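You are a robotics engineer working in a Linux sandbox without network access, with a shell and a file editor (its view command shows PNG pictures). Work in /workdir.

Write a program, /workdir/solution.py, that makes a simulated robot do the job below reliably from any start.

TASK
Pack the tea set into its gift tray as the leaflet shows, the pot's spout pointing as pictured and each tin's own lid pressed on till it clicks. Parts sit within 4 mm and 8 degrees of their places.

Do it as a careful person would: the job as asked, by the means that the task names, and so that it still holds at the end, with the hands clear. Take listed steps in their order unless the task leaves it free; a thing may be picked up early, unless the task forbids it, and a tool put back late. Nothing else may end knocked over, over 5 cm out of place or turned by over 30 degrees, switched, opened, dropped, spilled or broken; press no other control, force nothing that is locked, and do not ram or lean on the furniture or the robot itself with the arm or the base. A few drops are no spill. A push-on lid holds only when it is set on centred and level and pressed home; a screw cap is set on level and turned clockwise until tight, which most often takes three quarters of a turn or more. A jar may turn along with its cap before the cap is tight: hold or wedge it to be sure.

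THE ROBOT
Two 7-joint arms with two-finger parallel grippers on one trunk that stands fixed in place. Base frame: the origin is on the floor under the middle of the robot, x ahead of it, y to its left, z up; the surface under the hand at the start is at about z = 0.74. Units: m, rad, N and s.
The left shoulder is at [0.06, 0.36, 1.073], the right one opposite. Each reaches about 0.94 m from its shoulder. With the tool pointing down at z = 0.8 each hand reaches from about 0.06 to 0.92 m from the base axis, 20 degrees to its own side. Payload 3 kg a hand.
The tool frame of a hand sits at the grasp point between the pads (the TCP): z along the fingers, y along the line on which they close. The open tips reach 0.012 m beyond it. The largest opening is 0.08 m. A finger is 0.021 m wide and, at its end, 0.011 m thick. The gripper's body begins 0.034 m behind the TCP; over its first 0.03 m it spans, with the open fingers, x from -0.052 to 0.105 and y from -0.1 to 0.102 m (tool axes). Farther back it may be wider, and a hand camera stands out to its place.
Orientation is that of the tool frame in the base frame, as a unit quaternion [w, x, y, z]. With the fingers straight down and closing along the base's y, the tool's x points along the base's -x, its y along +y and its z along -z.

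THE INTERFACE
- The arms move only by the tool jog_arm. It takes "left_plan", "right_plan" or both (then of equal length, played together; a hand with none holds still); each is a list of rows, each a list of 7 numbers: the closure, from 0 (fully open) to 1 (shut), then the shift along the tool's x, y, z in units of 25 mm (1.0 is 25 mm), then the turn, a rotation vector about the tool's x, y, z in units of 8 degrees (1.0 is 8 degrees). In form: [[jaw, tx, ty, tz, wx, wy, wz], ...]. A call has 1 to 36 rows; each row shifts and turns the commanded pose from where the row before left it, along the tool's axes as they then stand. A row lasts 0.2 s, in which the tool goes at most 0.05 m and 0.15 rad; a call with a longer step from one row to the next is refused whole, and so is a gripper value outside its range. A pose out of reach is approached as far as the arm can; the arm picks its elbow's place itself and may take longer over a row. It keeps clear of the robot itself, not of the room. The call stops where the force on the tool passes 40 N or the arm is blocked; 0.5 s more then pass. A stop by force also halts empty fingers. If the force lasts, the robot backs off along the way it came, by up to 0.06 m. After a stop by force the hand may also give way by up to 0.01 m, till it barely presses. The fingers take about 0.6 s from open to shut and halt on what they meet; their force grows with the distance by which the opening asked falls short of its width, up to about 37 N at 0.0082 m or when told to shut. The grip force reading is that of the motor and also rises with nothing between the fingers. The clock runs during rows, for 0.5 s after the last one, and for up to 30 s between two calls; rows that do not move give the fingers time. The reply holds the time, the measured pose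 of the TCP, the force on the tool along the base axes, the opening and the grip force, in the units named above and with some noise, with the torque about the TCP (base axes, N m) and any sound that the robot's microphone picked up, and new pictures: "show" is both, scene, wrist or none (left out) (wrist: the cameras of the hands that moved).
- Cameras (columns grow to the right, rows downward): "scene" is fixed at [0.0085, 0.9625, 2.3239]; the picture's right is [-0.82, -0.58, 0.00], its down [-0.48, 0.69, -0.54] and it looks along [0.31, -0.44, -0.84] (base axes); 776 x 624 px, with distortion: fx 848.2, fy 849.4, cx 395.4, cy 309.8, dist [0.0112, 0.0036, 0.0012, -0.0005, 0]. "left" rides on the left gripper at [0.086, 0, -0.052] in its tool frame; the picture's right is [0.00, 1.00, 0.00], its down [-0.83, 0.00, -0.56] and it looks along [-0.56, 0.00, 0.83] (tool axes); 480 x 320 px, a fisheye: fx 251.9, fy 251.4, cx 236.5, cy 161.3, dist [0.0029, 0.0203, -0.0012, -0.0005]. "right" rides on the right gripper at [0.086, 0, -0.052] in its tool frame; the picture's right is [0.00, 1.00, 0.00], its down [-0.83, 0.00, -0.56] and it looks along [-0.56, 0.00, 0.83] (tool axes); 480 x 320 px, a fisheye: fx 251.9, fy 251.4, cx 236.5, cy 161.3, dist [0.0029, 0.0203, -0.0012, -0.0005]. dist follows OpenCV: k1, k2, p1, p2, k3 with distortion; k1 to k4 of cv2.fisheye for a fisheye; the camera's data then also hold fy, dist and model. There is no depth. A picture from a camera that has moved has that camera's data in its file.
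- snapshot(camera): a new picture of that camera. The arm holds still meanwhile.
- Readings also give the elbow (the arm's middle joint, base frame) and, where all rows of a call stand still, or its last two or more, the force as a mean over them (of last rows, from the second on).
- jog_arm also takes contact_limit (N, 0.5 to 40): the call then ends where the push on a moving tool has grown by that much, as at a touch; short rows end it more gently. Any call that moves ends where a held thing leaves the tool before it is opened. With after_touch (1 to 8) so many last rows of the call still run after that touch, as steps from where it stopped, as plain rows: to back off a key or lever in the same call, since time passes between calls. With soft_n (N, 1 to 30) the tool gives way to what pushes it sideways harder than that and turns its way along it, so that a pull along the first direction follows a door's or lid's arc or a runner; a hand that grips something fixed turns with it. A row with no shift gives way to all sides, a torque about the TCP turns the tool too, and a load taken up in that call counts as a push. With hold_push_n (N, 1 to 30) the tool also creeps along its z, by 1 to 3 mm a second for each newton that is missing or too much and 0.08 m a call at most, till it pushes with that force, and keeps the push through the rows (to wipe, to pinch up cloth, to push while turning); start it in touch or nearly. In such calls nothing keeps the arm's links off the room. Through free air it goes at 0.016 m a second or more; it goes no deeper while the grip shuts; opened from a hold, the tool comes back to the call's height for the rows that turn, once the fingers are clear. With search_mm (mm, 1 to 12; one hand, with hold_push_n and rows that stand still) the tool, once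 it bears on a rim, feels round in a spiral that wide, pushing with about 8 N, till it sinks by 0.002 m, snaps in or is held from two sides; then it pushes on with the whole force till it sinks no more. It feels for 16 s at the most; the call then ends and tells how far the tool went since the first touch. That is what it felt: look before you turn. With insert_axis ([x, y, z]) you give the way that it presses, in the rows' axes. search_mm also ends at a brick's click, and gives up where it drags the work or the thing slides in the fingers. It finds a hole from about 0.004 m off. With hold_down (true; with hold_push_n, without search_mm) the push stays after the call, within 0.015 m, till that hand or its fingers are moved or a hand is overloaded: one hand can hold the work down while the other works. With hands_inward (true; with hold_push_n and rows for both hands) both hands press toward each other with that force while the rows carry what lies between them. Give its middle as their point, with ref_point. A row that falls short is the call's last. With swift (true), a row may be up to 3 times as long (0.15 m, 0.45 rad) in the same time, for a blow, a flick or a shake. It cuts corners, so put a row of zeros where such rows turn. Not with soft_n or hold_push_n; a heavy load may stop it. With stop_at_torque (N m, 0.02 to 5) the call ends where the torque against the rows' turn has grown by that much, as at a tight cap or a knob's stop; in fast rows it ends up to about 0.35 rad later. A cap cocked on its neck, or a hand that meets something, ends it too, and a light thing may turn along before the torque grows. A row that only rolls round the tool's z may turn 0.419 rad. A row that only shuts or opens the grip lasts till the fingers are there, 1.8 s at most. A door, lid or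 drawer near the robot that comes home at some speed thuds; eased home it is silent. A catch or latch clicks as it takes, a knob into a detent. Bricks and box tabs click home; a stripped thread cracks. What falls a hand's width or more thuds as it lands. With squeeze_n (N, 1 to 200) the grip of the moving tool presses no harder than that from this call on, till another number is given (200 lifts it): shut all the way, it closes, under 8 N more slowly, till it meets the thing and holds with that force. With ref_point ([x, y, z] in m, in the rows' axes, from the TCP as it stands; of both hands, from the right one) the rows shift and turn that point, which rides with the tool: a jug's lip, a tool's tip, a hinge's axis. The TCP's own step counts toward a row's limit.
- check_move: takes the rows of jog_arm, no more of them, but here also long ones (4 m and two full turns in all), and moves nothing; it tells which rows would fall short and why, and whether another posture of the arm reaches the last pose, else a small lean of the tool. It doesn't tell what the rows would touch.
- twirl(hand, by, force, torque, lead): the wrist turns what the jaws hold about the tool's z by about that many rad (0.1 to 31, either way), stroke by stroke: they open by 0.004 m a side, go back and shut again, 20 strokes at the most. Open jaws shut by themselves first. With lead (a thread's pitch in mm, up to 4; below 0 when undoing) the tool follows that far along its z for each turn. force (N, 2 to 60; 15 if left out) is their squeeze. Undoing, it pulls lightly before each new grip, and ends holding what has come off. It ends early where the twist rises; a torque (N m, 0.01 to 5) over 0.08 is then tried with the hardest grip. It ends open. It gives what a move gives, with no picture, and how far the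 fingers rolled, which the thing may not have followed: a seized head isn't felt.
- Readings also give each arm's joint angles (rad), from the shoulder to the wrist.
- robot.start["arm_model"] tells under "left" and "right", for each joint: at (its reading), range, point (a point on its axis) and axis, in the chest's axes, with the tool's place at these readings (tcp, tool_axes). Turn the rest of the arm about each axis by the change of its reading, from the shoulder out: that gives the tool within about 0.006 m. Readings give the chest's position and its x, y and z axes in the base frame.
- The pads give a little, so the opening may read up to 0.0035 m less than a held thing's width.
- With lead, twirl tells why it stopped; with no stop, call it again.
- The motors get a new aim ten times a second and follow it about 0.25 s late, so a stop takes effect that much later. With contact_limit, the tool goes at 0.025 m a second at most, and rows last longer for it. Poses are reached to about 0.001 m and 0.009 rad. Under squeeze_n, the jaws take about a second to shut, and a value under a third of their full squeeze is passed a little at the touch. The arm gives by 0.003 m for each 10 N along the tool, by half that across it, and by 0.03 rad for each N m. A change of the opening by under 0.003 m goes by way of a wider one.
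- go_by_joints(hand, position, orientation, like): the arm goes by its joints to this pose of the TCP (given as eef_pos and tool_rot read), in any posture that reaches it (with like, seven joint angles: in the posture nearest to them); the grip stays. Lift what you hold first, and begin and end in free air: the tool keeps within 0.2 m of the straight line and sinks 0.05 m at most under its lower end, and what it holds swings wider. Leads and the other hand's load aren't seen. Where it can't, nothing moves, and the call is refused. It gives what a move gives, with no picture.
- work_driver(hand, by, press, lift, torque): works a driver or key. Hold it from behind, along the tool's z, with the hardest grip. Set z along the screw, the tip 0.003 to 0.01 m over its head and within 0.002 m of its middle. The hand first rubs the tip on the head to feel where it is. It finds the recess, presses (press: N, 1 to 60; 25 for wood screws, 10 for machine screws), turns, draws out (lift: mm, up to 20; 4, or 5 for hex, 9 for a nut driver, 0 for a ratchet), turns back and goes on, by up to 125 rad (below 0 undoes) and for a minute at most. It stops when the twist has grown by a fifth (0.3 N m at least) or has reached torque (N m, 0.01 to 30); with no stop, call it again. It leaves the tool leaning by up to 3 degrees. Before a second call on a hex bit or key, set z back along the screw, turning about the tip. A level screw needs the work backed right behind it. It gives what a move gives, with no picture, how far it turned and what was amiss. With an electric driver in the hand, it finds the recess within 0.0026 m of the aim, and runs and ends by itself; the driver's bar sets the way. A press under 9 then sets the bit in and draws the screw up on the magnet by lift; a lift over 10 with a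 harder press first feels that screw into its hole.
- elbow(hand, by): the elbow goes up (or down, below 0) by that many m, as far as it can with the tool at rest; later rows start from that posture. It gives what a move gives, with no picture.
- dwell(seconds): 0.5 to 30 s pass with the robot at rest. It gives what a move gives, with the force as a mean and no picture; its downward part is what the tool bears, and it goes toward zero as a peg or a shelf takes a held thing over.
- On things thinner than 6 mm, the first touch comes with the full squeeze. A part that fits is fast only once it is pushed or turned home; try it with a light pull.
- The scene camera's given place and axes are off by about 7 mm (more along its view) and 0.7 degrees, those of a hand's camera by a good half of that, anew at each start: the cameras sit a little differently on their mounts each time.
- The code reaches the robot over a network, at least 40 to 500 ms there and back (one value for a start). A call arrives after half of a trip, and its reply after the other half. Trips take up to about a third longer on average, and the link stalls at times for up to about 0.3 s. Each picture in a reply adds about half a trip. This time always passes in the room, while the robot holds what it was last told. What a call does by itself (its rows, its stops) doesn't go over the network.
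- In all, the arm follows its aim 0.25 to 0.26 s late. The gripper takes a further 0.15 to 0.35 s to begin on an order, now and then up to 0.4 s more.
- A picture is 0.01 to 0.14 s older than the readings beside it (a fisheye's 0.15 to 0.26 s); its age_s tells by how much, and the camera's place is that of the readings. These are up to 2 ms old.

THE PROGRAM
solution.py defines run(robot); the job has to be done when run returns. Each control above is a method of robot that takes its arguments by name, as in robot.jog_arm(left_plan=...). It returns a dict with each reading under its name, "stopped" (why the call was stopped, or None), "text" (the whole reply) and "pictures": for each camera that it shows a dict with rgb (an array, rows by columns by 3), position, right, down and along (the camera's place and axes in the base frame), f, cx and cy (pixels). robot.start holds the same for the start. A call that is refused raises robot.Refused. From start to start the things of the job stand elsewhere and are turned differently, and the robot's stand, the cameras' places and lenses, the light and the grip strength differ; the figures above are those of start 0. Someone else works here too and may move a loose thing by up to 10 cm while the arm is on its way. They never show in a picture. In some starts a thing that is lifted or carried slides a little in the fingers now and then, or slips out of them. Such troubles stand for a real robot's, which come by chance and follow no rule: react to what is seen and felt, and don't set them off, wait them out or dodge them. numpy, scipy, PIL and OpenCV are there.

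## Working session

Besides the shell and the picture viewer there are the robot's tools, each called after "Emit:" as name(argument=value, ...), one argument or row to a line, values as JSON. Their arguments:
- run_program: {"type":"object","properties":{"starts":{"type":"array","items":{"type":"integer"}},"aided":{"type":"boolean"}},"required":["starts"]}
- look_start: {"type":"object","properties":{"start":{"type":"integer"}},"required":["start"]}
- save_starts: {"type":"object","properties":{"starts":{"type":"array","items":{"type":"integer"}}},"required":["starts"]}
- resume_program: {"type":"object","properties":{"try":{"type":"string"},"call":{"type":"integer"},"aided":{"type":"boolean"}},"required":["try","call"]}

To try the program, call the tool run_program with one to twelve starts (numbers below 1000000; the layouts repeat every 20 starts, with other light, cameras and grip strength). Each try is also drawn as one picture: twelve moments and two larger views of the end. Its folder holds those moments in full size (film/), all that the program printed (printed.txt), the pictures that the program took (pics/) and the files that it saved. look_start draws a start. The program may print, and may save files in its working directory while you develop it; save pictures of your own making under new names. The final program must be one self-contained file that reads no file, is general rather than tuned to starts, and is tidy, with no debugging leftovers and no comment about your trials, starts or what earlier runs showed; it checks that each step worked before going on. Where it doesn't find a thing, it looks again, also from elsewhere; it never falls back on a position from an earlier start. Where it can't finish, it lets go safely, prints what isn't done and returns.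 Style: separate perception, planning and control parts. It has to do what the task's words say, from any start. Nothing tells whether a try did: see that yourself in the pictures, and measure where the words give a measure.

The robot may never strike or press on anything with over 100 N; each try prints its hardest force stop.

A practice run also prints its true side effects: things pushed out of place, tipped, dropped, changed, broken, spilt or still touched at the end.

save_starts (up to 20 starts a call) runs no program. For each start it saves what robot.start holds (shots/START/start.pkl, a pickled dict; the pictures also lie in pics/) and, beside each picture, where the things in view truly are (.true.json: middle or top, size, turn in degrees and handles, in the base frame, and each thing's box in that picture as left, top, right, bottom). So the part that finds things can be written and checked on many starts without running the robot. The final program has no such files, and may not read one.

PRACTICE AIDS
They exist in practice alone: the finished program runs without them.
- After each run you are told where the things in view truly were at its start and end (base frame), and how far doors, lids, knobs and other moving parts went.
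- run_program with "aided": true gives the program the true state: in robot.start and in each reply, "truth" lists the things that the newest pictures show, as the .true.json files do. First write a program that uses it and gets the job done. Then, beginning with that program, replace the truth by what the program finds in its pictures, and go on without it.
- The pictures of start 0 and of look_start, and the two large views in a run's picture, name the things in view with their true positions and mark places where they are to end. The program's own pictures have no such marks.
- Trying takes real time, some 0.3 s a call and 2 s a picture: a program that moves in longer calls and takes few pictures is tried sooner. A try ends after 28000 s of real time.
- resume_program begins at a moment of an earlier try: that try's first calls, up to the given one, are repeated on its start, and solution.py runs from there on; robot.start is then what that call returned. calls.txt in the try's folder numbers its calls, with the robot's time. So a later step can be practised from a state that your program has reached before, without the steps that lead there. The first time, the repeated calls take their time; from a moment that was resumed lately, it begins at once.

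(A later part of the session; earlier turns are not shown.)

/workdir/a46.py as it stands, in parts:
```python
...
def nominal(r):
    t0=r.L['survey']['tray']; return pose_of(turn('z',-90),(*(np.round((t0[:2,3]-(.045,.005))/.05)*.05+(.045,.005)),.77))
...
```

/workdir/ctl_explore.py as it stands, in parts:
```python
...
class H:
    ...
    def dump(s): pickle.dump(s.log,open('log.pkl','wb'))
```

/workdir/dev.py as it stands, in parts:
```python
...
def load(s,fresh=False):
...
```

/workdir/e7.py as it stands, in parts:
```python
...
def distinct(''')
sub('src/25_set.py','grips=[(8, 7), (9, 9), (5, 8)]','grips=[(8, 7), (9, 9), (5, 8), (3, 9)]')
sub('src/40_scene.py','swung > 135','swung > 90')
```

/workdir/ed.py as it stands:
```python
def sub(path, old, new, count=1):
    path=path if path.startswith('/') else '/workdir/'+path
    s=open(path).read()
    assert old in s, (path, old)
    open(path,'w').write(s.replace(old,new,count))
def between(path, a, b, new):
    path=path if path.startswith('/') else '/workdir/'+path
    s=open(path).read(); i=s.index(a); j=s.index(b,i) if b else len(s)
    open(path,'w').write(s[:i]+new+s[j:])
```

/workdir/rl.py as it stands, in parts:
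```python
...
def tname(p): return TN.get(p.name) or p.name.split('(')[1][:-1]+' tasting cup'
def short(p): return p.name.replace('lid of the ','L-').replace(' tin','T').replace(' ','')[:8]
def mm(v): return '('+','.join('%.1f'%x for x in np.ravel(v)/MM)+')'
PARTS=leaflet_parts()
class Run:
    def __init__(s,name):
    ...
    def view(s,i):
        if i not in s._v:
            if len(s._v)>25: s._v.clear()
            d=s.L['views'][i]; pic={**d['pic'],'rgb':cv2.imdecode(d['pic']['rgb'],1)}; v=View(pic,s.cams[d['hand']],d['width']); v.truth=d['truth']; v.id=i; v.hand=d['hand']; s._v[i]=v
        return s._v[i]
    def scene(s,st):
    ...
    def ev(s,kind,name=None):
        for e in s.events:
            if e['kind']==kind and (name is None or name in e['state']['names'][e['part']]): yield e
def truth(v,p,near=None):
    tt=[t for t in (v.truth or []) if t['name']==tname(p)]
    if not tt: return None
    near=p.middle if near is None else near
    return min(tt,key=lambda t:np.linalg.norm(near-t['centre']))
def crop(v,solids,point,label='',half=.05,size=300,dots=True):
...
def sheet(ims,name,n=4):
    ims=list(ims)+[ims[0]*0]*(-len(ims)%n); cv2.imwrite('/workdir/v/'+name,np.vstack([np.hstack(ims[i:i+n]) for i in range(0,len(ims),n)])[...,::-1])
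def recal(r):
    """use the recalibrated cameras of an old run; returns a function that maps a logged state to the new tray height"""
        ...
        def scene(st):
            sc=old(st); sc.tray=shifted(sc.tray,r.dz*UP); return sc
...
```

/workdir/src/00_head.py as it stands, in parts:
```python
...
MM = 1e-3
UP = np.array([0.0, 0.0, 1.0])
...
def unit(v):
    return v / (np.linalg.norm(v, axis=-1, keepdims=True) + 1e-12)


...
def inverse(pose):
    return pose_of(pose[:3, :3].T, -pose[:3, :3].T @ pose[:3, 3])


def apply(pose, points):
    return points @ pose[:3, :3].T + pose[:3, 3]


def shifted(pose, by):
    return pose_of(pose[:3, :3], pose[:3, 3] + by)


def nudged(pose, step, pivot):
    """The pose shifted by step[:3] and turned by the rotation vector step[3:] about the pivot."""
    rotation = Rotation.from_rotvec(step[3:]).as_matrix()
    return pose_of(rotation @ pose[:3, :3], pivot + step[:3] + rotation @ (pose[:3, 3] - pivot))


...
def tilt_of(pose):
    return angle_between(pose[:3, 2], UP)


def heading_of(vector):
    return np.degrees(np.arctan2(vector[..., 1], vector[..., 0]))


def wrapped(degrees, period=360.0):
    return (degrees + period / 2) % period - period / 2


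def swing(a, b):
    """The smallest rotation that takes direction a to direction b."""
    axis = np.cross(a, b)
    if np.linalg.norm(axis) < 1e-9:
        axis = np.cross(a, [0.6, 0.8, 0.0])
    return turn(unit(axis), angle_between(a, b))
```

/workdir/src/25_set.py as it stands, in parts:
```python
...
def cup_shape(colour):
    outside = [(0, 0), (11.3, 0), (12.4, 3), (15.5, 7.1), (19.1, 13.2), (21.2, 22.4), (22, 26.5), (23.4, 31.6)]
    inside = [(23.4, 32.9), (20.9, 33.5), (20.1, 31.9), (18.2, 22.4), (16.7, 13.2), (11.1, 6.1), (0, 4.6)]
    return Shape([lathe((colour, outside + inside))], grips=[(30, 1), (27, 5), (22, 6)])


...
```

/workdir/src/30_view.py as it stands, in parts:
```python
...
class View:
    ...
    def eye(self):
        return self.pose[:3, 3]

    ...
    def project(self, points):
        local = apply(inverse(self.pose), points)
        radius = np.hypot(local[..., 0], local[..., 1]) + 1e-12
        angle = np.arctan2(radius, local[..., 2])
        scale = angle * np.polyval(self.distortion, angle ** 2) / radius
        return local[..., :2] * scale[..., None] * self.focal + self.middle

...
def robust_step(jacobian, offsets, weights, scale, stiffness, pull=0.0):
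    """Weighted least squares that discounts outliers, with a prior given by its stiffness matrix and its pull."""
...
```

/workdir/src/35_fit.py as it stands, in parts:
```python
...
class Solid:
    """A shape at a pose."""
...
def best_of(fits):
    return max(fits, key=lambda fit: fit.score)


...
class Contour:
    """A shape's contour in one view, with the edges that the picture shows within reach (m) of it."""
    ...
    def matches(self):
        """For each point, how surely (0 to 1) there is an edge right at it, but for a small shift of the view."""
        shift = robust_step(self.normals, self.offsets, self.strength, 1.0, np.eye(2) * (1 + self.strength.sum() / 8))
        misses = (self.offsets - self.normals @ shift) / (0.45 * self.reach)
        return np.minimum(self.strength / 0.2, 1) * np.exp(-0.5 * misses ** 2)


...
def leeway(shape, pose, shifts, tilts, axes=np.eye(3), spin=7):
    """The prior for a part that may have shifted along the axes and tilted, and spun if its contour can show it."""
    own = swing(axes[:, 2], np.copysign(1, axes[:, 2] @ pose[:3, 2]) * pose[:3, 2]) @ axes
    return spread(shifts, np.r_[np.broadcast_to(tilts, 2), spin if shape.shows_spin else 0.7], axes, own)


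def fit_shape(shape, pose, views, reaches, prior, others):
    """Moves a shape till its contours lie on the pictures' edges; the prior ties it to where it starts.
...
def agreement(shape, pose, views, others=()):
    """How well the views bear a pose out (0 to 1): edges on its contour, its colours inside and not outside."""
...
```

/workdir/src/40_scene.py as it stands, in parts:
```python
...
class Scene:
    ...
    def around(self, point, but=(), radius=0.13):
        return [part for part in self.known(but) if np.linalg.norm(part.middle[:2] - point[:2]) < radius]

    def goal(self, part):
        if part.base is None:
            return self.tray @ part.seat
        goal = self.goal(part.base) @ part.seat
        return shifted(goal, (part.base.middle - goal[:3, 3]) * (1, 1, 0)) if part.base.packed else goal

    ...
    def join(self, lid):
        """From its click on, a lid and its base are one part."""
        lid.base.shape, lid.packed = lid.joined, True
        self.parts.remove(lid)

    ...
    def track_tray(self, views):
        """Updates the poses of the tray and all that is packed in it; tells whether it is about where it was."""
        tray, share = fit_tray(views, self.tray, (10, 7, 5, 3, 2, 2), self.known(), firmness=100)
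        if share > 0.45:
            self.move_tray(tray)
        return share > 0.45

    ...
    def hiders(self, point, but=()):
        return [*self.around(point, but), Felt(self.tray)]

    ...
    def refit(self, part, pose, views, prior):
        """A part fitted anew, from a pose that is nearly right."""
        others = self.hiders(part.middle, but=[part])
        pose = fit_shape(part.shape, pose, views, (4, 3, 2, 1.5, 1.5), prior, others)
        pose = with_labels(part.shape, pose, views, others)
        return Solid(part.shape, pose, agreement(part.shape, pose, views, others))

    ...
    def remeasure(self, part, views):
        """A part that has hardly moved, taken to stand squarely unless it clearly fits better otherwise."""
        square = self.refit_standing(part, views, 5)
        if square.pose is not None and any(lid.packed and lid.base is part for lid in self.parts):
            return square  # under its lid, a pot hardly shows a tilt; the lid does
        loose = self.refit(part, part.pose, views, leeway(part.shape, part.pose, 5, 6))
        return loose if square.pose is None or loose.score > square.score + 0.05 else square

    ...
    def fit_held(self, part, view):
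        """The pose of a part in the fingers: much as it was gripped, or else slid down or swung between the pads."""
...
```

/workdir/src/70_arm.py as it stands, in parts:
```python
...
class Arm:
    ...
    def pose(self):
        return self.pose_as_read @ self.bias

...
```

View /workdir/v/a.png

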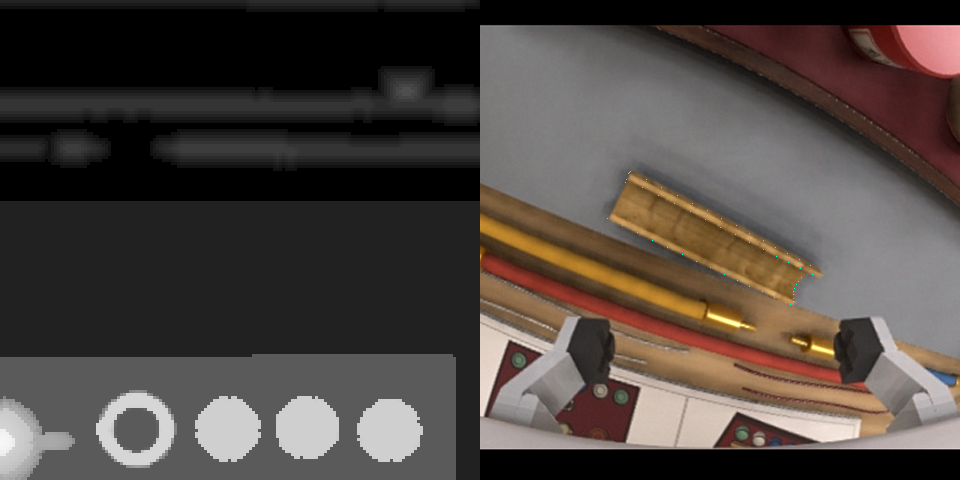

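```bash
cd /workdir; ls runs/014_start226 runs/014_start226/* | head -40; cat > final.py <<'E'
"""true end places of a run's parts in the tray frame (tray fitted to the parts themselves)"""
from rl import *
import sys,json
def last_truth(r):
    out={}
    for d in r.L['views']:
        tt=d['truth'] or []
        if len(tt)>=10: out=tt
    return out
for d in sorted(glob.glob('runs/%s*'%sys.argv[1])):
    r=Run(d[5:]); tray=r.L['end']['tray']; seen={}
    for v in r.L['views'][-7:]:
        for t in v['truth'] or []:
            m=apply(inverse(tray),np.array(t['centre']))
            c=[p for p in PARTS if tname(p)==t['name'] and p.base is None]
            if c:
                p=min(c,key=lambda p:np.linalg.norm(p.seat[:2,3]-m[:2]))
                if np.linalg.norm(p.seat[:2,3]-m[:2])<.02: seen[p]=t
    A=np.array([p.seat[:2,3] for p in seen if p.name!='scoop']); B=np.array([t['centre'][:2] for p,t in seen.items() if p.name!='scoop'])
    U,_,V=np.linalg.svd((B-B.mean(0)).T@(A-A.mean(0))); R=U@V; o=B.mean(0)-R@A.mean(0); yaw=heading_of(R[:,0])
    print(d[-3:],'tray',mm(o),'%.1f'%yaw,'| est',mm(tray[:2,3]-o),' '.join('%s%s%s'%(short(p)[:5],mm(R.T@(t['centre'][:2]-o)-p.seat[:2,3]),'y%.0f'%wrapped(t['yaw']-yaw,p.shape.period) if p.shape.period else '') for p,t in seen.items() if 'cup' not in p.name))
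E
python final.py 014
```

```text
runs/014_start226/calls.txt
runs/014_start226/dev.txt
runs/014_start226/film.png
runs/014_start226/log.pkl
runs/014_start226/printed.txt
runs/014_start226/sheet0.png
runs/014_start226/sheet1.png
runs/014_start226/sheet2.png
runs/014_start226/solution.py

runs/014_start226:
calls.txt
dev.txt
film
film.png
log.pkl
pics
printed.txt
sheet0.png
sheet1.png
sheet2.png
solution.py

runs/014_start226/film:
00_0s.png
01_47s.png
02_80s.png
03_132s.png
04_189s.png
05_236s.png
06_332s.png
07_415s.png
08_574s.png
09_794s.png
10_883s.png
11_998s.png

runs/014_start226/pics:
000_left.json
000_left.png
220 tray (495.2,155.0) -90.0 | est (0.2,1.3) pot(-2.2,-0.1)y-1 jug(1.0,0.9)y-1 redT(1.0,-0.1)y-1 green(0.1,0.9)y-1 black(-0.8,-0.2)y-1 scoop(-1.0,-0.2)y-0 torto(0.9,-0.2)y4
221 tray (494.9,5.3) -89.9 | est (-0.3,1.4) pot(0.1,1.3)y-0 jug(0.3,-0.9)y2 redT(0.4,0.1)y-1 green(-0.5,1.0)y-1 black(1.5,0.9)y-2 scoop(-0.7,-0.1)y-0 torto(-0.8,-1.9)y1
223 tray (395.4,55.5) -89.7 | est (-0.5,1.8) pot(-1.5,0.3)y-0 jug(-0.2,0.8)y-1 redT(1.8,0.5)y-2 green(-1.1,0.2)y-5 black(-0.0,-0.1)y-0 scoop(-0.5,-0.9)y-0 torto(0.4,-0.3)y3
224 tray (545.1,204.8) -89.9 | est (1.1,1.1) pot(-0.4,2.1)y-1 jug(-0.2,1.0)y-2 redT(-1.2,-0.0)y-1 green(-1.1,-0.1)y-2 black(-1.0,-1.2)y1 scoop(-0.2,0.8)y-0 torto(0.7,-0.1)y-2
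225 tray (445.2,254.8) -90.0 | est (1.1,1.4) pot(-0.5,-0.2)y-1 jug(-0.3,0.8)y-1 redT(0.7,0.9)y1 green(-0.2,-0.1)y0 black(0.9,-1.0)y-1 scoop(1.8,0.8)y0 torto(-0.3,-1.2)y1
226 tray (444.8,205.1) -89.9 | est (0.7,2.0) pot(-1.1,0.4)y1 jug(0.1,1.2)y1 redT(-0.9,0.2)y-0 green(0.2,1.1)y-3 black(1.3,-0.0)y-1 scoop(0.1,4.0)y-0 torto(-0.1,-0.8)y-2
227 tray (444.9,55.6) -89.8 | est (0.4,1.4) pot(-1.5,1.6)y1 jug(-0.3,-0.8)y3 redT(-0.2,0.1)y-3 green(-0.1,0.8)y1 black(-0.1,-0.4)y-1 scoop(-0.4,-0.3)y-0 torto(0.4,-0.8)y3
228 tray (594.8,5.4) -89.8 | est (1.2,0.8) pot(-1.7,1.5)y2 jug(-0.5,0.3)y-2 redT(-0.5,0.2)y1 green(-1.4,0.0)y-0 black(0.7,0.9)y-1 scoop(0.4,-0.1)y-0 torto(0.3,-0.8)y-0
230 tray (545.3,205.1) -89.9 | est (-0.6,1.5) pot(-0.1,0.9)y-1 jug(1.1,0.7)y-3 redT(0.2,-1.3)y2 green(-0.7,0.6)y1 black(-0.7,0.5)y2 scoop(0.1,-0.5)y-0 torto(0.0,-1.3)y-0
231 tray (394.5,154.9) -90.0 | est (1.5,1.3) pot(-1.4,0.6)y-0 jug(0.8,-0.5)y1 redT(0.9,-0.4)y-2 green(-1.0,0.5)y-6 black(-1.0,-0.5)y-0 scoop(-0.1,-0.6)y-0 torto(0.8,-0.5)y-2
234 tray (494.8,55.9) -89.9 | est (1.6,0.3) pot(0.7,1.4)y-0 jug(-2.1,-1.8)y2 redT(-0.0,1.2)y-1 green(0.1,1.1)y-1 black(0.1,-1.0)y-0 scoop(-0.1,-1.0)y-0 torto(-0.2,-0.8)y1
236 tray (395.0,55.4) -89.9 | est (0.2,1.4) pot(-0.8,1.2)y2 jug(-1.6,1.0)y-0 redT(1.4,0.1)y-1 green(-0.5,1.0)y-2 black(0.6,-0.1)y2 scoop(0.4,-0.1)y-0 torto(1.3,-1.0)y-3
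```

```bash
cd /workdir; cat > a53.py <<'E'
"""relative error (held part vs its place) at final placements, logged vs recomputed"""
from rl import *
from a46 import nominal
import sys
rows=[]
for d in sorted(glob.glob('runs/%s*'%sys.argv[1]))[int(sys.argv[2])::2]:
    r=recal(Run(d[5:])); nom=nominal(r); ev=r.events
    for i,e in enumerate(ev[:-1]):
        if e['kind']!='held' or ev[i+1]['kind']!='track' or ev[i+1]['views']!=e['views']: continue
        sc=r.scene(e['state']); p=sc.parts[e['part']]; v=r.view(e['views'][0]); t=truth(v,p)
        if not t or p.base or ev[i-1]['kind']!='refit' or ev[i-1]['part']!=e['part']: continue
        e0=ev[i-1]; s0=r.scene(e0['state']); p0=s0.parts[e0['part']]; f0=s0.remeasure(p0,[r.view(k) for k in e0['views']])
        dl=v.tool[:3,:3].T@(p.pose[:3,:3]@e0['pose'][:3,:3].T@(f0.pose-e0['pose'])[:3,3]); dl[1]=0
        p.pose=shifted(p.pose,v.tool[:3,:3]@dl)
        f=sc.fit_held(p,v); p.pose=f.pose; sc.track_tray([v])
        seat_old=p.seat[:3,3]/[1.0125,1.0125,1]; gt=apply(nom,p.seat[:3,3])
        old=apply(e['pose'],p.shape.centre)-t['centre']; new=f.middle-t['centre']
        to=apply(ev[i+1]['tray'],seat_old)-gt; tn=sc.goal(p)[:3,3]-gt
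        T=np.c_[unit((v.eye-f.middle)*(1,1,0)),np.cross(UP,unit((v.eye-f.middle)*(1,1,0)))]
        rows.append((d[-3:],v.id,short(p),np.r_[(old-to)[:2]@T[:2],(new-tn)[:2]@T[:2],new[:2]@T[:2],tn[:2]@T[:2],old[2],new[2]]/MM,e['score'],f.score))
pickle.dump(rows,open('cache/a53_%s.pkl'%sys.argv[2],'wb'))
E
cat > a54.py <<'E'
import pickle,numpy as np
np.set_printoptions(precision=2,suppress=True,linewidth=160)
R=sum([pickle.load(open(f'/workdir/cache/a53_{i}.pkl','rb')) for i in (0,1)],[])
G={}
for r in R: G.setdefault('cup' if 'cup' in r[2] else 'tin' if r[2].endswith('T') else r[2],[]).append(np.r_[r[3],r[4],r[5]])
print('old rel(toward cam, side), new rel, new part, new tray, z old new, score old new')
for k,x in G.items(): x=np.array(x); print('%-9s'%k,len(x),'mean',x.mean(0),'\n            sd  ',x.std(0))
for r in R:
    if np.hypot(*r[3][2:4])>2: print(r)
E
time (python a53.py 014 0 & python a53.py 014 1; wait); python a54.py
```

```text
old rel(toward cam, side), new rel, new part, new tray, z old new, score old new
pot       13 mean [ 0.02  0.34 -0.31  0.27 -0.29  0.02  0.01 -0.26  0.15 -0.06  0.62  0.61] 
            sd   [2.06 0.74 1.94 0.73 2.02 0.54 0.53 0.59 1.16 1.08 0.12 0.11]
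jug       12 mean [ 0.81 -0.02  0.04  0.03 -0.27 -0.17 -0.32 -0.19  0.43 -0.15  0.67  0.68] 
            sd   [0.41 0.3  0.48 0.39 0.56 0.46 0.46 0.53 0.55 0.58 0.1  0.09]
tin       37 mean [ 0.32 -0.04 -0.09 -0.09 -0.36 -0.21 -0.28 -0.12  0.12 -0.32  0.67  0.67] 
            sd   [0.42 0.45 0.47 0.47 0.63 0.46 0.57 0.53 0.58 0.61 0.1  0.08]
scoop     12 mean [ 0.3  -0.15  0.24  0.13 -0.35 -0.06 -0.59 -0.2  -0.28 -0.48  0.69  0.67] 
            sd   [0.17 1.08 0.3  0.75 0.63 0.56 0.59 0.59 1.04 0.94 0.06 0.05]
tortoise  12 mean [ 0.38 -0.31 -0.5  -0.31 -0.81 -0.48 -0.31 -0.16  0.13 -0.28  0.46  0.42] 
            sd   [0.75 0.64 0.93 0.73 0.89 0.69 0.28 0.5  0.5  0.72 0.07 0.06]
cup       72 mean [ 0.28 -0.01  0.09  0.05 -0.29  0.03 -0.37 -0.02  0.57  0.04  0.52  0.51] 
            sd   [0.6  0.41 0.57 0.41 0.54 0.44 0.49 0.42 1.42 1.63 0.11 0.12]
('223', 35, 'pot', array([ 2.45, -0.09,  2.16, -0.09,  2.27, -0.34,  0.11, -0.25,  0.23,  0.26]), np.float64(0.5670346814644374), np.float64(0.5833658023663846))
('223', 85, 'tortoise', array([-0.79,  0.96, -1.96,  1.01, -2.15, -0.01, -0.19, -1.02, -0.75, -1.31]), np.float64(0.5420530188350055), np.float64(0.4530714152044059))
('226', 99, 'tortoise', array([-0.55, -1.06, -1.87, -1.  , -1.65, -1.66,  0.22, -0.67, -0.25, -0.65]), np.float64(0.5341996857814699), np.float64(0.44402112523743864))
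('226', 140, 'scoop', array([ 0.31, -3.59,  0.87, -2.06,  0.54, -0.8 , -0.34,  1.26, -2.98, -1.1 ]), np.float64(0.6892419846621244), np.float64(0.7045278004167433))
('236', 35, 'pot', array([-6.61,  0.89, -6.51,  0.84, -6.8 ,  0.23, -0.29, -0.61, -3.59, -3.27]), np.float64(0.23946592037946765), np.float64(0.24056234846163566))
real	1m10.797s
user	2m12.233s
sys	0m2.523s
```

```bash
cd /workdir; cat > a55.py <<'E'
from rl import *
import sys
name=sys.argv[1]; N={}; ims=[]
for d in sorted(glob.glob('runs/014*')):
    r=recal(Run(d[5:]))
    for e in r.ev('refit',name):
        sc=r.scene(e['state']); p=sc.parts[e['part']]
        if p.name!=name or len(e['views'])<3: continue
        vs=[r.view(i) for i in e['views']]; t=truth(vs[0],p)
        if not t or t['tilt']>1 or tilt_of(p.pose)>3: continue
        pose=p.pose.copy(); pose[:3,:3]=swing(pose[:3,2],UP)@pose[:3,:3]; pose[2,3]=t['foot_top_z'][0]
        f=sc.refit(p,pose,vs,leeway(p.shape,pose,(5,5,.01),.1)); pose=f.pose
        for v in vs:
            c=Contour(p.shape,pose,v,1.8*MM,sc.hiders(p.middle,but=[p]))
            sh=robust_step(c.normals,c.offsets,c.strength,1.0,np.eye(2)*(1+c.strength.sum()/8))
            q=apply(inverse(pose),c.points)/MM; dl=c.directions@pose[:3,:3]
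            for a,dd,o,s,k in zip(q,dl,(c.offsets-c.normals@sh)/c.scale/MM,c.strength,c.scale):
                N.setdefault((int(round(np.hypot(*a[:2])/2.5)*2.5),int(round(a[2]/3)*3),'up' if dd[2]>.4 else 'dn' if dd[2]<-.4 else 'side'),[]).append((o,s))
        ims+= [crop(v,[f],f.middle,'%s %.2f'%(d[-3:],f.score),half=.03,size=260) for v in vs[:2]]
for k in sorted(N,key=lambda k:(k[1],k[0])):
    a=np.array(N[k]); 
    if len(a)>40: print(k,len(a),'off %.2f sd %.2f strength %.2f'%(np.average(a[:,0],weights=a[:,1]+1e-6),a[:,0].std(),a[:,1].mean()))
sheet(ims[:18],'a.png',6)
E
python a55.py tortoise
```

```text
(17, 0, 'dn') 265 off -0.17 sd 0.20 strength 0.37
(17, 0, 'side') 546 off -0.12 sd 0.31 strength 0.32
(17, 3, 'side') 138 off -0.06 sd 0.42 strength 0.32
(17, 6, 'side') 69 off 0.03 sd 0.34 strength 0.36
(17, 9, 'side') 138 off 0.14 sd 0.30 strength 0.39
(17, 12, 'side') 444 off 0.16 sd 0.34 strength 0.43
(17, 12, 'up') 207 off 0.10 sd 0.52 strength 0.42
(15, 15, 'up') 57 off 0.58 sd 1.12 strength 0.30
(15, 15, 'side') 135 off -0.25 sd 0.82 strength 0.28
(17, 15, 'up') 215 off 0.29 sd 0.81 strength 0.37
(17, 15, 'side') 352 off 0.18 sd 0.76 strength 0.31
(17, 15, 'dn') 44 off 0.04 sd 1.08 strength 0.21
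(12, 18, 'dn') 289 off -0.21 sd 0.44 strength 0.26
(12, 18, 'side') 463 off 0.23 sd 0.57 strength 0.22
(12, 21, 'side') 231 off 0.89 sd 0.76 strength 0.37
(12, 24, 'up') 311 off -0.14 sd 0.43 strength 0.40
(12, 24, 'side') 118 off 0.40 sd 0.77 strength 0.36
(17, 24, 'side') 73 off 0.03 sd 0.43 strength 0.42
(10, 27, 'up') 278 off 0.15 sd 0.42 strength 0.43
(12, 27, 'up') 169 off -0.19 sd 0.31 strength 0.42
(17, 27, 'up') 64 off 0.04 sd 0.60 strength 0.35
```

View /workdir/v/a.png

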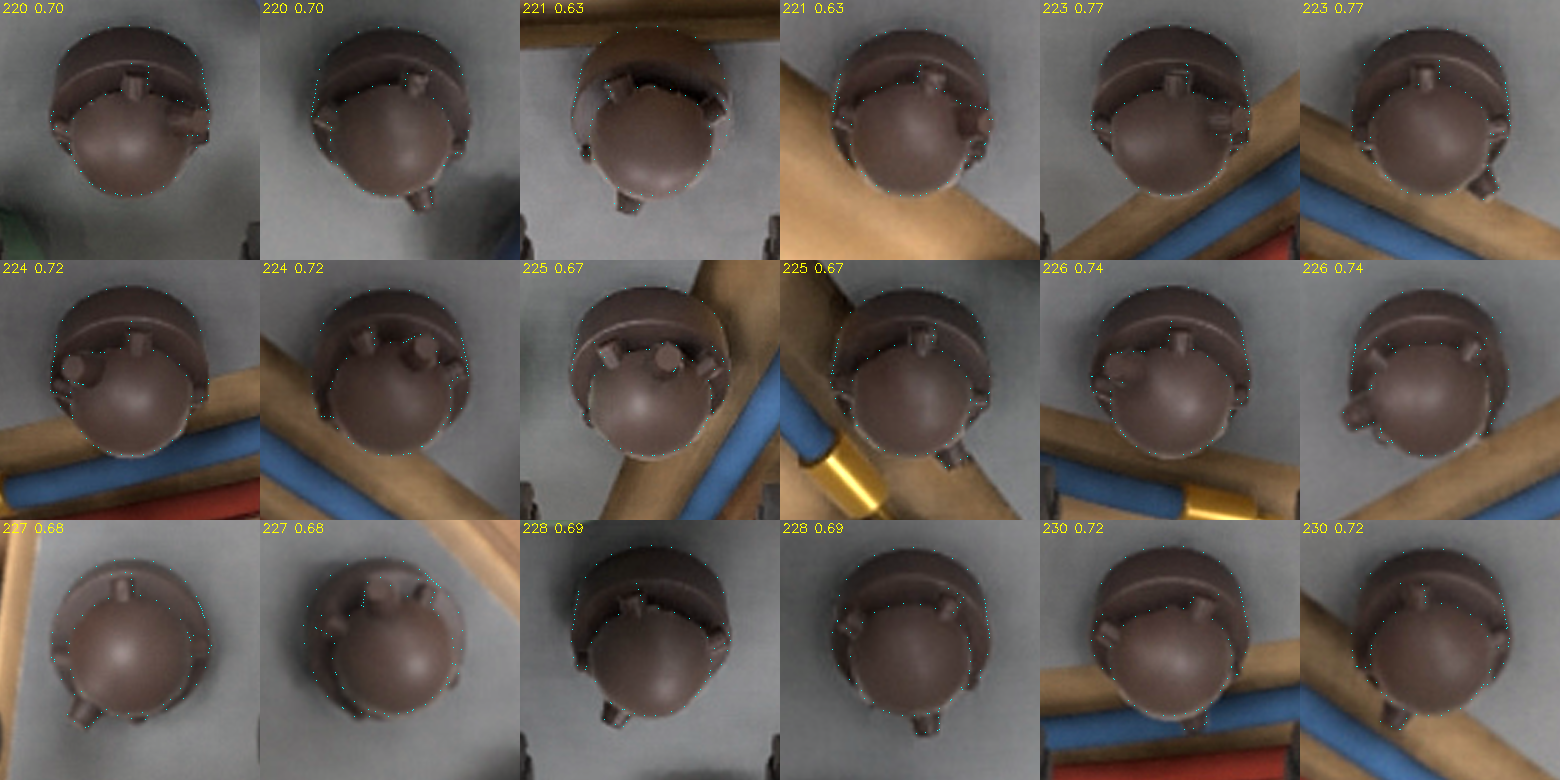

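```bash
cd /workdir; cat > a56.py <<'E'
"""all held fits with low score or large error vs truth"""
from rl import *
import sys
ims=[]; cases=[]
for d in sorted(glob.glob('runs/%s*'%sys.argv[1])):
    r=Run(d[5:]); last=None
    for k,e in enumerate(r.events):
        if e['kind']!='held': continue
        sc=r.scene(e['state']); p=sc.parts[e['part']]; tr=r.L['views'][e['views'][0]]['truth'] or []
        tt=[t for t in tr if t['name']==tname(p)]
        if not tt: continue
        m=apply(e['pose'],p.shape.centre); t=min(tt,key=lambda t:np.linalg.norm(m-t['centre'])); err=m-t['centre']; dt=tilt_of(e['pose'])-t['tilt']
        if np.hypot(*err[:2])>2.2*MM or abs(err[2])>3*MM or abs(dt)>4 or e['score']<.3:
            print(d[-3:],'v%d'%e['views'][0],short(p),'%.2f'%e['score'],mm(err),'tilt %.0f/%.0f'%(tilt_of(e['pose']),t['tilt']),'prior err',mm(p.middle-t['centre']))
            if last!=p.name: ims.append(crop(r.view(e['views'][0]),[Solid(p.shape,e['pose'])],m,'%s v%d %.2f'%(d[-3:],e['views'][0],e['score']),half=.05,size=260))
            last=p.name
sheet(ims[:24],'a.png',6)
E
python a56.py 014
```

```text
223 v35 pot 0.57 (1.1,-2.0,0.2) tilt 1/2 prior err (1.3,-2.2,0.5)
227 v102 cup2(whi 0.65 (-0.2,0.0,11.8) tilt 17/1 prior err (-0.3,-0.0,-0.3)
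227 v104 cup2(whi 0.65 (-0.2,-0.7,11.5) tilt 18/1 prior err (-0.3,-0.9,-0.5)
227 v106 cup2(whi 0.68 (-0.4,0.2,11.4) tilt 17/1 prior err (-0.5,0.1,-0.4)
231 v89 tortoise 0.33 (-2.4,1.2,-1.1) tilt 5/13 prior err (-2.0,1.7,1.8)
234 v71 greenT 0.31 (0.4,0.8,1.5) tilt 15/2 prior err (0.6,0.4,11.7)
234 v72 greenT 0.29 (-1.2,-1.2,2.0) tilt 0/16 prior err (-1.2,-2.3,11.0)
234 v73 greenT 0.28 (-0.5,-1.2,2.2) tilt 1/16 prior err (-0.5,-2.3,11.1)
234 v74 greenT 0.25 (-0.8,-1.2,2.3) tilt 0/16 prior err (-0.9,-2.2,11.1)
234 v75 greenT 0.27 (-0.9,-1.1,2.4) tilt 1/16 prior err (-1.0,-2.2,11.4)
234 v76 greenT 0.25 (-0.7,-2.0,2.7) tilt 2/17 prior err (-0.8,-3.0,11.3)
234 v77 greenT 0.27 (-0.4,-0.9,1.8) tilt 1/15 prior err (-0.5,-2.1,11.0)
234 v78 greenT 0.27 (-1.3,-1.1,1.8) tilt 0/16 prior err (-1.3,-2.3,10.8)
234 v79 greenT 0.26 (-1.3,-1.7,2.2) tilt 1/16 prior err (-1.3,-2.6,10.7)
234 v80 greenT 0.27 (-1.2,-1.5,2.2) tilt 1/15 prior err (-1.2,-2.5,11.0)
234 v81 greenT 0.26 (-0.8,-1.6,3.0) tilt 2/17 prior err (-0.9,-2.5,11.5)
234 v82 greenT 0.28 (-0.8,-0.7,1.7) tilt 1/15 prior err (-0.9,-2.0,11.1)
234 v84 greenT 0.33 (0.4,0.6,1.5) tilt 15/1 prior err (0.6,0.0,11.9)
234 v85 greenT 0.26 (-1.1,-1.5,2.5) tilt 0/16 prior err (-1.0,-2.7,11.5)
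234 v86 greenT 0.26 (-1.4,-1.2,1.9) tilt 0/15 prior err (-1.5,-2.4,11.2)
234 v87 greenT 0.27 (-0.7,-0.9,2.3) tilt 1/15 prior err (-0.6,-2.0,11.1)
234 v133 scoop 0.76 (0.1,0.8,-1.4) tilt 0/9 prior err (0.7,1.1,-1.5)
236 v35 pot 0.24 (5.7,-4.0,-3.6) tilt 6/22 prior err (7.4,-4.9,1.8)
236 v36 pot 0.27 (5.5,-3.4,-3.4) tilt 0/15 prior err (7.0,-4.2,2.7)
```

View /workdir/v/a.png

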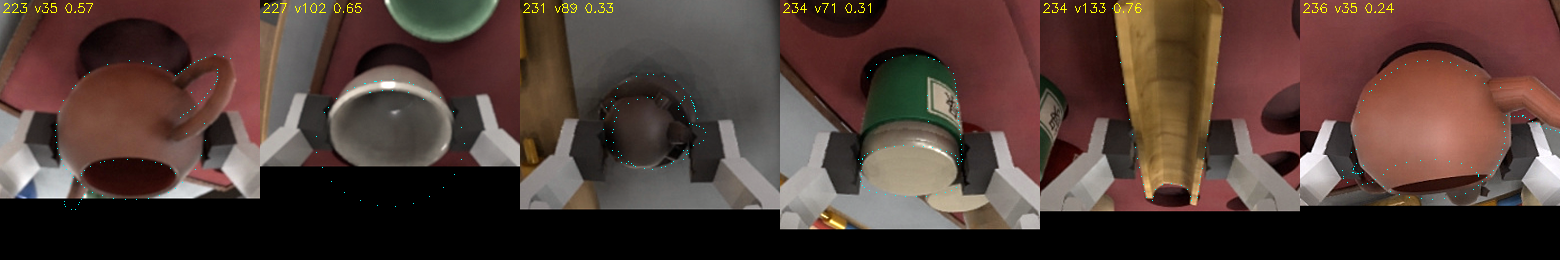

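```bash
cd /workdir; python - <<'E'
from ed import *
between('src/40_scene.py','    def fit_held','    def assign','''    def fit_held(self, part, view):
        """The pose of a part in the fingers: much as it was gripped, or else slid down or swung between the pads."""
        def fitted(pose, reaches, prior, trust):
            pose = fit_shape(shape, pose, [view], reaches, prior, others)
            return Solid(shape, pose, trust * agreement(shape, pose, [view], others))

        shape, others = part.shape, self.around(part.middle, but=[part])
        firm = leeway(shape, part.pose, (0.5, 0.7, 0.4), (0.6, 1.3), view.tool[:3, :3], spin=3.5)
        fits = [fitted(part.pose, (2, 2, 1.5, 1.5), firm, 1.0)]
        closing = view.tool[:3, 1]
        level = unit(np.cross(closing, UP))
        axes = np.c_[level, closing, np.cross(level, closing)]
        for drop, degrees in itertools.product((0, 4, 8, 12), (0, -10, 10, -20, 20)):
            start = shifted(fits[0].pose, -drop * MM * UP)
            start = nudged(start, np.r_[0, 0, 0, np.radians(degrees) * closing], view.tool[:3, 3])
            loose = leeway(shape, start, (1, 0.2, 2), (0.7, 4), axes, spin=2)
            trust = 0.85 - abs(degrees) / 200
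            if trust * 0.85 > best_of(fits).score:
                fits.append(fitted(start, (4, 3, 2, 1.5), loose, trust))
        return best_of(fits)

''')
E
cat > a57.py <<'E'
"""redo all held fits; compare to truth"""
from rl import *
import sys,time
rows=[]
for d in sorted(glob.glob('runs/%s*'%sys.argv[1]))[int(sys.argv[2])::2]:
    r=recal(Run(d[5:]))
    for k,e in enumerate(r.events):
        if e['kind']!='held': continue
        sc=r.scene(e['state']); p=sc.parts[e['part']]; v=r.view(e['views'][0]); t=truth(v,p)
        if not t: continue
        t0=time.process_time(); f=sc.fit_held(p,v); dt=time.process_time()-t0
        rows.append(dict(run=d[-3:],v=v.id,name=short(p),old=apply(e['pose'],p.shape.centre)-t['centre'],new=f.middle-t['centre'],prior=p.middle-t['centre'],tilts=(tilt_of(e['pose']),tilt_of(f.pose),t['tilt']),scores=(e['score'],f.score),dt=dt))
pickle.dump(rows,open('cache/a57_%s.pkl'%sys.argv[2],'wb'))
E
cat > a58.py <<'E'
from rl import *
R=sum([pickle.load(open(f'/workdir/cache/a57_{i}.pkl','rb')) for i in (0,1)],[])
print(len(R),'time',np.mean([r['dt'] for r in R]),np.max([r['dt'] for r in R]))
for k,i in (('old',0),('new',1)):
    e=np.array([r[k] for r in R])/MM; dt=np.array([r['tilts'][i]-r['tilts'][2] for r in R])
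    print(k,'xy',np.percentile(np.hypot(*e[:,:2].T),[50,90,97]),'z',np.percentile(abs(e[:,2]),[50,90,97]),'tilt',np.percentile(abs(dt),[50,90,97]))
for r in R:
    if np.hypot(*r['new'][:2])>2.2*MM or abs(r['new'][2])>2.5*MM or abs(r['tilts'][1]-r['tilts'][2])>3.5 or r['scores'][1]<.3 or r['scores'][0]<.25:
        print(r['run'],r['v'],r['name'],'old',mm(r['old']),'new',mm(r['new']),'prior',mm(r['prior']),np.round(r['tilts']),np.round(r['scores'],2))
E
time (python a57.py 014 0 & python a57.py 014 1; wait); python a58.py
```

```text
260 time 0.19672571651153833 0.46525173700000266
old xy [0.72 1.47 1.92] z [0.53 1.45 2.52] tilt [ 0.49  2.08 15.5 ]
new xy [0.71 1.33 2.16] z [0.48 1.24 1.66] tilt [0.38 1.   3.03]
223 35 pot old (1.1,-2.0,0.2) new (1.2,-2.2,0.4) prior (1.3,-2.2,0.5) [1. 0. 2.] [0.57 0.57]
227 102 cup2(whi old (-0.2,0.0,11.8) new (1.1,-3.3,6.2) prior (-0.3,-0.0,-0.3) [17. 16.  1.] [0.65 0.57]
227 104 cup2(whi old (-0.2,-0.7,11.5) new (1.0,-4.2,6.2) prior (-0.3,-0.9,-0.5) [18. 18.  1.] [0.65 0.58]
227 106 cup2(whi old (-0.4,0.2,11.4) new (0.9,-3.3,6.2) prior (-0.5,0.1,-0.4) [17. 17.  1.] [0.68 0.63]
230 97 L-blackT old (0.9,0.2,0.7) new (0.7,-2.5,-1.8) prior (0.7,-0.4,1.4) [18. 30. 19.] [0.57 0.6 ]
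234 133 scoop old (0.1,0.8,-1.4) new (0.0,0.8,-1.2) prior (0.7,1.1,-1.5) [0. 0. 9.] [0.76 0.74]
231 89 tortoise old (-2.4,1.2,-1.1) new (-2.3,2.6,-3.2) prior (-2.0,1.7,1.8) [ 5.  5. 13.] [0.33 0.32]
236 35 pot old (5.7,-4.0,-3.6) new (1.7,-1.4,0.2) prior (7.4,-4.9,1.8) [ 6. 28. 22.] [0.24 0.37]
236 36 pot old (5.5,-3.4,-3.4) new (2.4,-1.2,-1.9) prior (7.0,-4.2,2.7) [ 0.  3. 15.] [0.27 0.39]
real	0m47.988s
user	1m27.050s
sys	0m2.821s
```

```bash
cd /workdir; cat > a59.py <<'E'
from rl import *
ims=[]
for name,vid in (('014_start227',102),('014_start230',97),('014_start234',133),('014_start236',36)):
    r=recal(Run(name)); e=[e for e in r.ev('held') if e['views'][0]==vid][0]
    sc=r.scene(e['state']); p=sc.parts[e['part']]; v=r.view(vid); others=sc.around(p.middle,but=[p])
    firm=fit_shape(p.shape,p.pose,[v],(2,2,1.5,1.5),leeway(p.shape,p.pose,(0.5,0.7,0.4),(0.6,1.3),v.tool[:3,:3],spin=3.5),others)
    f=sc.fit_held(p,v)
    for pose in (firm,f.pose):
        c=Contour(p.shape,pose,v,1.6*MM,others); a=agreement(p.shape,pose,[v],others)
        print(name,'vis %.2f match %.2f agree %.2f'%(c.visible,c.matches().mean(),a),'age',r.L['views'][vid]['pic'].get('age_s'))
        im=crop(v,[],p.middle,'%.2f'%a,half=.035,size=400); k=200/(.035*v.focal[0]/np.linalg.norm(v.eye-p.middle)); cc=v.project(p.middle)
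        for q,m in zip(c.pixels,c.matches()): cv2.circle(im,tuple(((q-cc)*k+200).round().astype(int).tolist()),1,(int(255*(1-m)),int(255*m),0),-1)
        ims.append(im)
sheet(ims,'a.png',4)
E
python a59.py
```

```text
014_start227 vis 0.64 match 0.70 agree 0.57 age 0.234
014_start227 vis 0.55 match 0.92 agree 0.72 age 0.234
014_start230 vis 0.66 match 0.69 agree 0.58 age 0.205
014_start230 vis 0.60 match 0.93 agree 0.75 age 0.205
014_start234 vis 0.72 match 0.83 agree 0.74 age 0.21
014_start234 vis 0.72 match 0.83 agree 0.74 age 0.21
014_start236 vis 0.52 match 0.39 agree 0.18 age 0.218
014_start236 vis 0.65 match 0.56 agree 0.46 age 0.218
```

View /workdir/v/a.png

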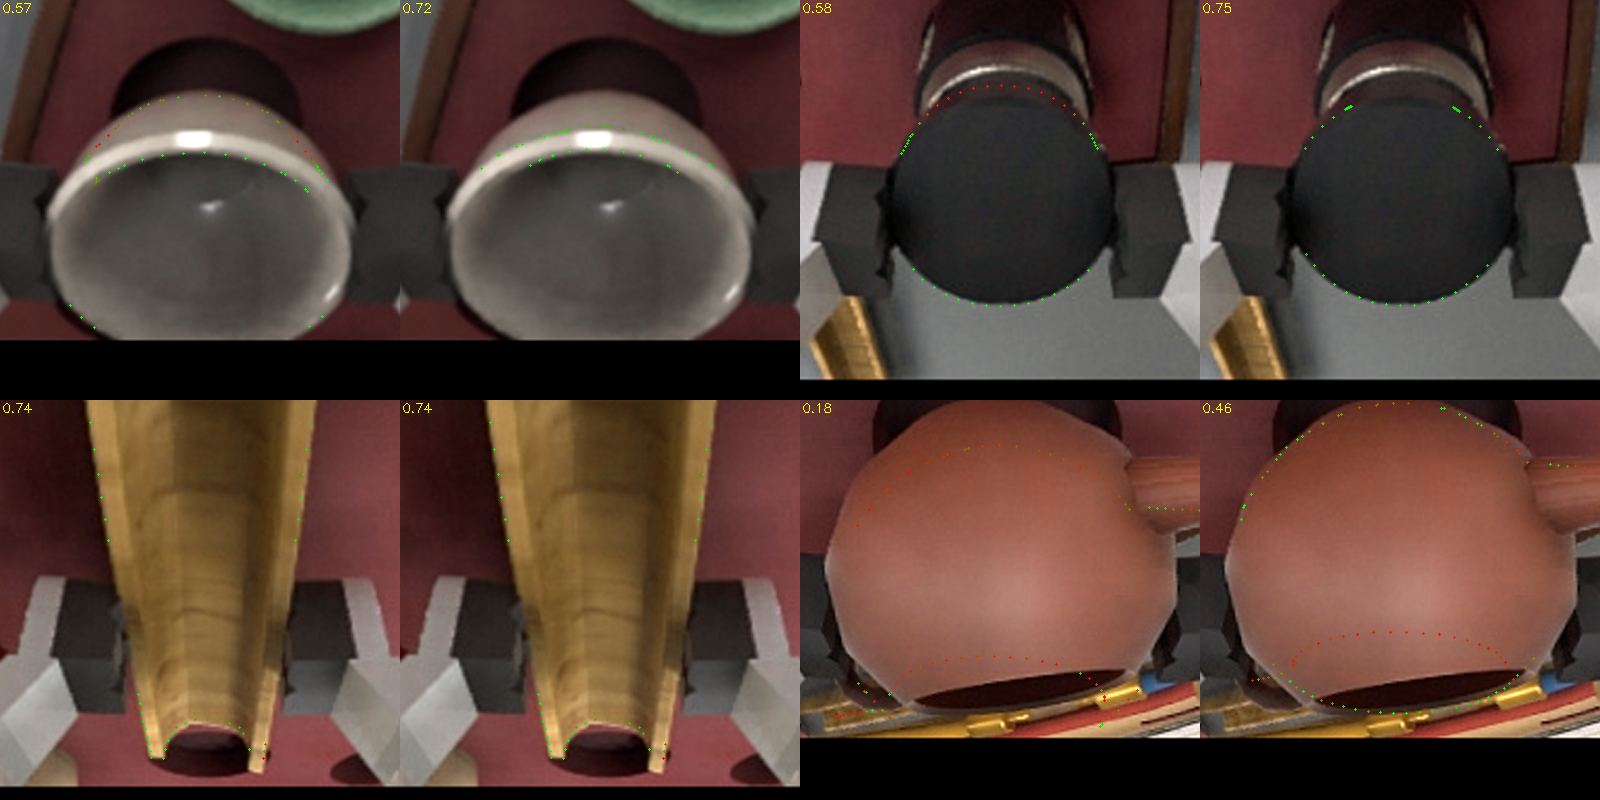

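```bash
cd /workdir; python - <<'E'
from ed import *
between('src/40_scene.py','        for drop, degrees in itertools.product((0, 4','        return best_of(fits)','''        for degrees in (0, -10, 10, -20, 20):
            for drop in (0, 4, 8, 12):
                start = shifted(fits[0].pose, -drop * MM * UP)
                start = nudged(start, np.r_[0, 0, 0, np.radians(degrees) * closing], view.tool[:3, 3])
                loose = leeway(shape, start, (1, 0.2, 2), (0.7, 3), axes, spin=2)
                fits.append(fitted(start, (4, 3, 2, 1.5), loose, 0.85 - abs(degrees) / 200))
            if best_of(fits).score > 0.45:
                break
''')
E
time (python a57.py 014 0 & python a57.py 014 1; wait); python a58.py; sed -i 's/if p.name!=name or/if name not in p.name or p.base or/' a55.py; python a55.py white
```

```text
260 time 0.11175206466923082 0.3108876060000014
old xy [0.72 1.47 1.92] z [0.53 1.45 2.52] tilt [ 0.49  2.08 15.5 ]
new xy [0.7  1.28 1.87] z [0.47 1.19 1.54] tilt [0.38 0.89 1.72]
223 35 pot old (1.1,-2.0,0.2) new (1.2,-2.2,0.4) prior (1.3,-2.2,0.5) [1. 0. 2.] [0.57 0.57]
234 133 scoop old (0.1,0.8,-1.4) new (0.0,0.8,-1.2) prior (0.7,1.1,-1.5) [0. 0. 9.] [0.76 0.74]
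224 33 pot old (-0.8,-1.0,-0.2) new (-0.8,-0.8,1.8) prior (-0.7,-0.4,2.6) [2. 0. 4.] [0.56 0.54]
231 89 tortoise old (-2.4,1.2,-1.1) new (-2.3,2.0,-1.1) prior (-2.0,1.7,1.8) [ 5.  4. 13.] [0.33 0.32]
236 35 pot old (5.7,-4.0,-3.6) new (1.8,-1.4,0.2) prior (7.4,-4.9,1.8) [ 6. 27. 22.] [0.24 0.36]
236 36 pot old (5.5,-3.4,-3.4) new (2.0,-1.0,-2.1) prior (7.0,-4.2,2.7) [ 0.  3. 15.] [0.27 0.4 ]
(12, 0, 'dn') 198 off 0.02 sd 0.33 strength 0.32
(15, 6, 'dn') 138 off 0.28 sd 0.23 strength 0.32
(15, 9, 'dn') 53 off 0.16 sd 0.18 strength 0.35
(17, 9, 'dn') 202 off 0.11 sd 0.21 strength 0.39
(17, 12, 'dn') 338 off 0.04 sd 0.21 strength 0.40
(20, 12, 'side') 198 off -0.06 sd 0.19 strength 0.42
(20, 15, 'side') 295 off 0.25 sd 0.19 strength 0.38
(20, 18, 'side') 442 off 0.32 sd 0.71 strength 0.37
(20, 21, 'side') 407 off -0.05 sd 0.79 strength 0.39
(22, 24, 'side') 325 off -0.04 sd 0.53 strength 0.42
(20, 27, 'side') 104 off 0.13 sd 0.28 strength 0.33
(22, 27, 'side') 365 off 0.08 sd 0.28 strength 0.47
(20, 30, 'side') 203 off 0.04 sd 0.28 strength 0.34
(22, 30, 'side') 218 off 0.09 sd 0.16 strength 0.55
(20, 33, 'up') 791 off 0.12 sd 0.23 strength 0.40
(20, 33, 'side') 339 off -0.10 sd 0.25 strength 0.37
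(22, 33, 'side') 1068 off 0.10 sd 0.17 strength 0.52
(22, 33, 'up') 1454 off 0.15 sd 0.23 strength 0.47
real	0m33.815s
user	1m3.755s
sys	0m2.673s
```

```bash
cd /workdir; python - <<'E'
from ed import *
sub('src/25_set.py','''    outside = [(0, 0), (11.3, 0), (12.4, 3), (15.5, 7.1), (19.1, 13.2), (21.2, 22.4), (22, 26.5), (23.4, 31.6)]
    inside = [(23.4, 32.9), (20.9, 33.5),''','''    outside = [(0, 0), (11.3, 0), (12.4, 3), (15.8, 7), (19.1, 13.2), (20.4, 17.5), (22, 26.5), (23.5, 31.6)]
    inside = [(23.5, 33), (20.9, 33.6),''')
E
cat > a60.py <<'E'
from rl import *
import json
for s in range(20):
    T={}
    for f in glob.glob(f'shots/{s}/pics/*.true.json'):
        j=json.load(open(f)); j=j if isinstance(j,list) else j.get('things',j)
        for t in j:
            if 'lid' in t['name']: T[t['name'][:5]]=t.get('tilt')
    print(s,T)
ims=[]
for d in sorted(glob.glob('runs/01[234]*')):
    if not os.path.exists(d+'/log.pkl'): continue
    try: r=Run(d[5:])
    except Exception as e: print(d,e); continue
    ids={}
    for i,v in enumerate(r.L['views']):
        for t in v['truth'] or []:
            if 'tin lid' in t['name'] and t['tilt']>50: ids.setdefault(t['name'],[]).append((i,t['tilt']))
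    if ids: print(d,{k:(v[0],v[-1],len(v)) for k,v in ids.items()})
E
python a60.py
```

```text
0 {'small': 0, 'red t': 0, 'green': 0}
1 {'small': 0, 'red t': 0, 'green': 22}
2 {'small': 0, 'red t': 38, 'green': 0}
3 {'small': 0, 'red t': 0, 'green': 0}
4 {'small': 0, 'red t': 0, 'green': 0}
5 {'small': 0, 'red t': 0, 'green': 0}
6 {'small': 0, 'red t': 29, 'green': 0}
7 {'small': 0, 'red t': 0, 'green': 0}
8 {'small': 0, 'red t': 0, 'green': 0}
9 {'small': 0, 'red t': 0, 'green': 0}
10 {'small': 0, 'red t': 30, 'green': 0}
11 {'small': 0, 'red t': 24, 'green': 29}
12 {'small': 0, 'red t': 0, 'green': 0}
13 {'small': 8, 'red t': 0, 'green': 29}
14 {'small': 35, 'red t': 0, 'green': 27}
15 {'small': 0, 'red t': 0, 'green': 0}
16 {'small': 0, 'red t': 0, 'green': 0}
17 {'small': 12, 'red t': 0, 'green': 0}
18 {'small': 0, 'red t': 0, 'green': 0}
19 {'small': 0, 'red t': 0, 'green': 0}
runs/013_start201 {'red tin lid': ((75, 90), (95, 180), 21)}
```

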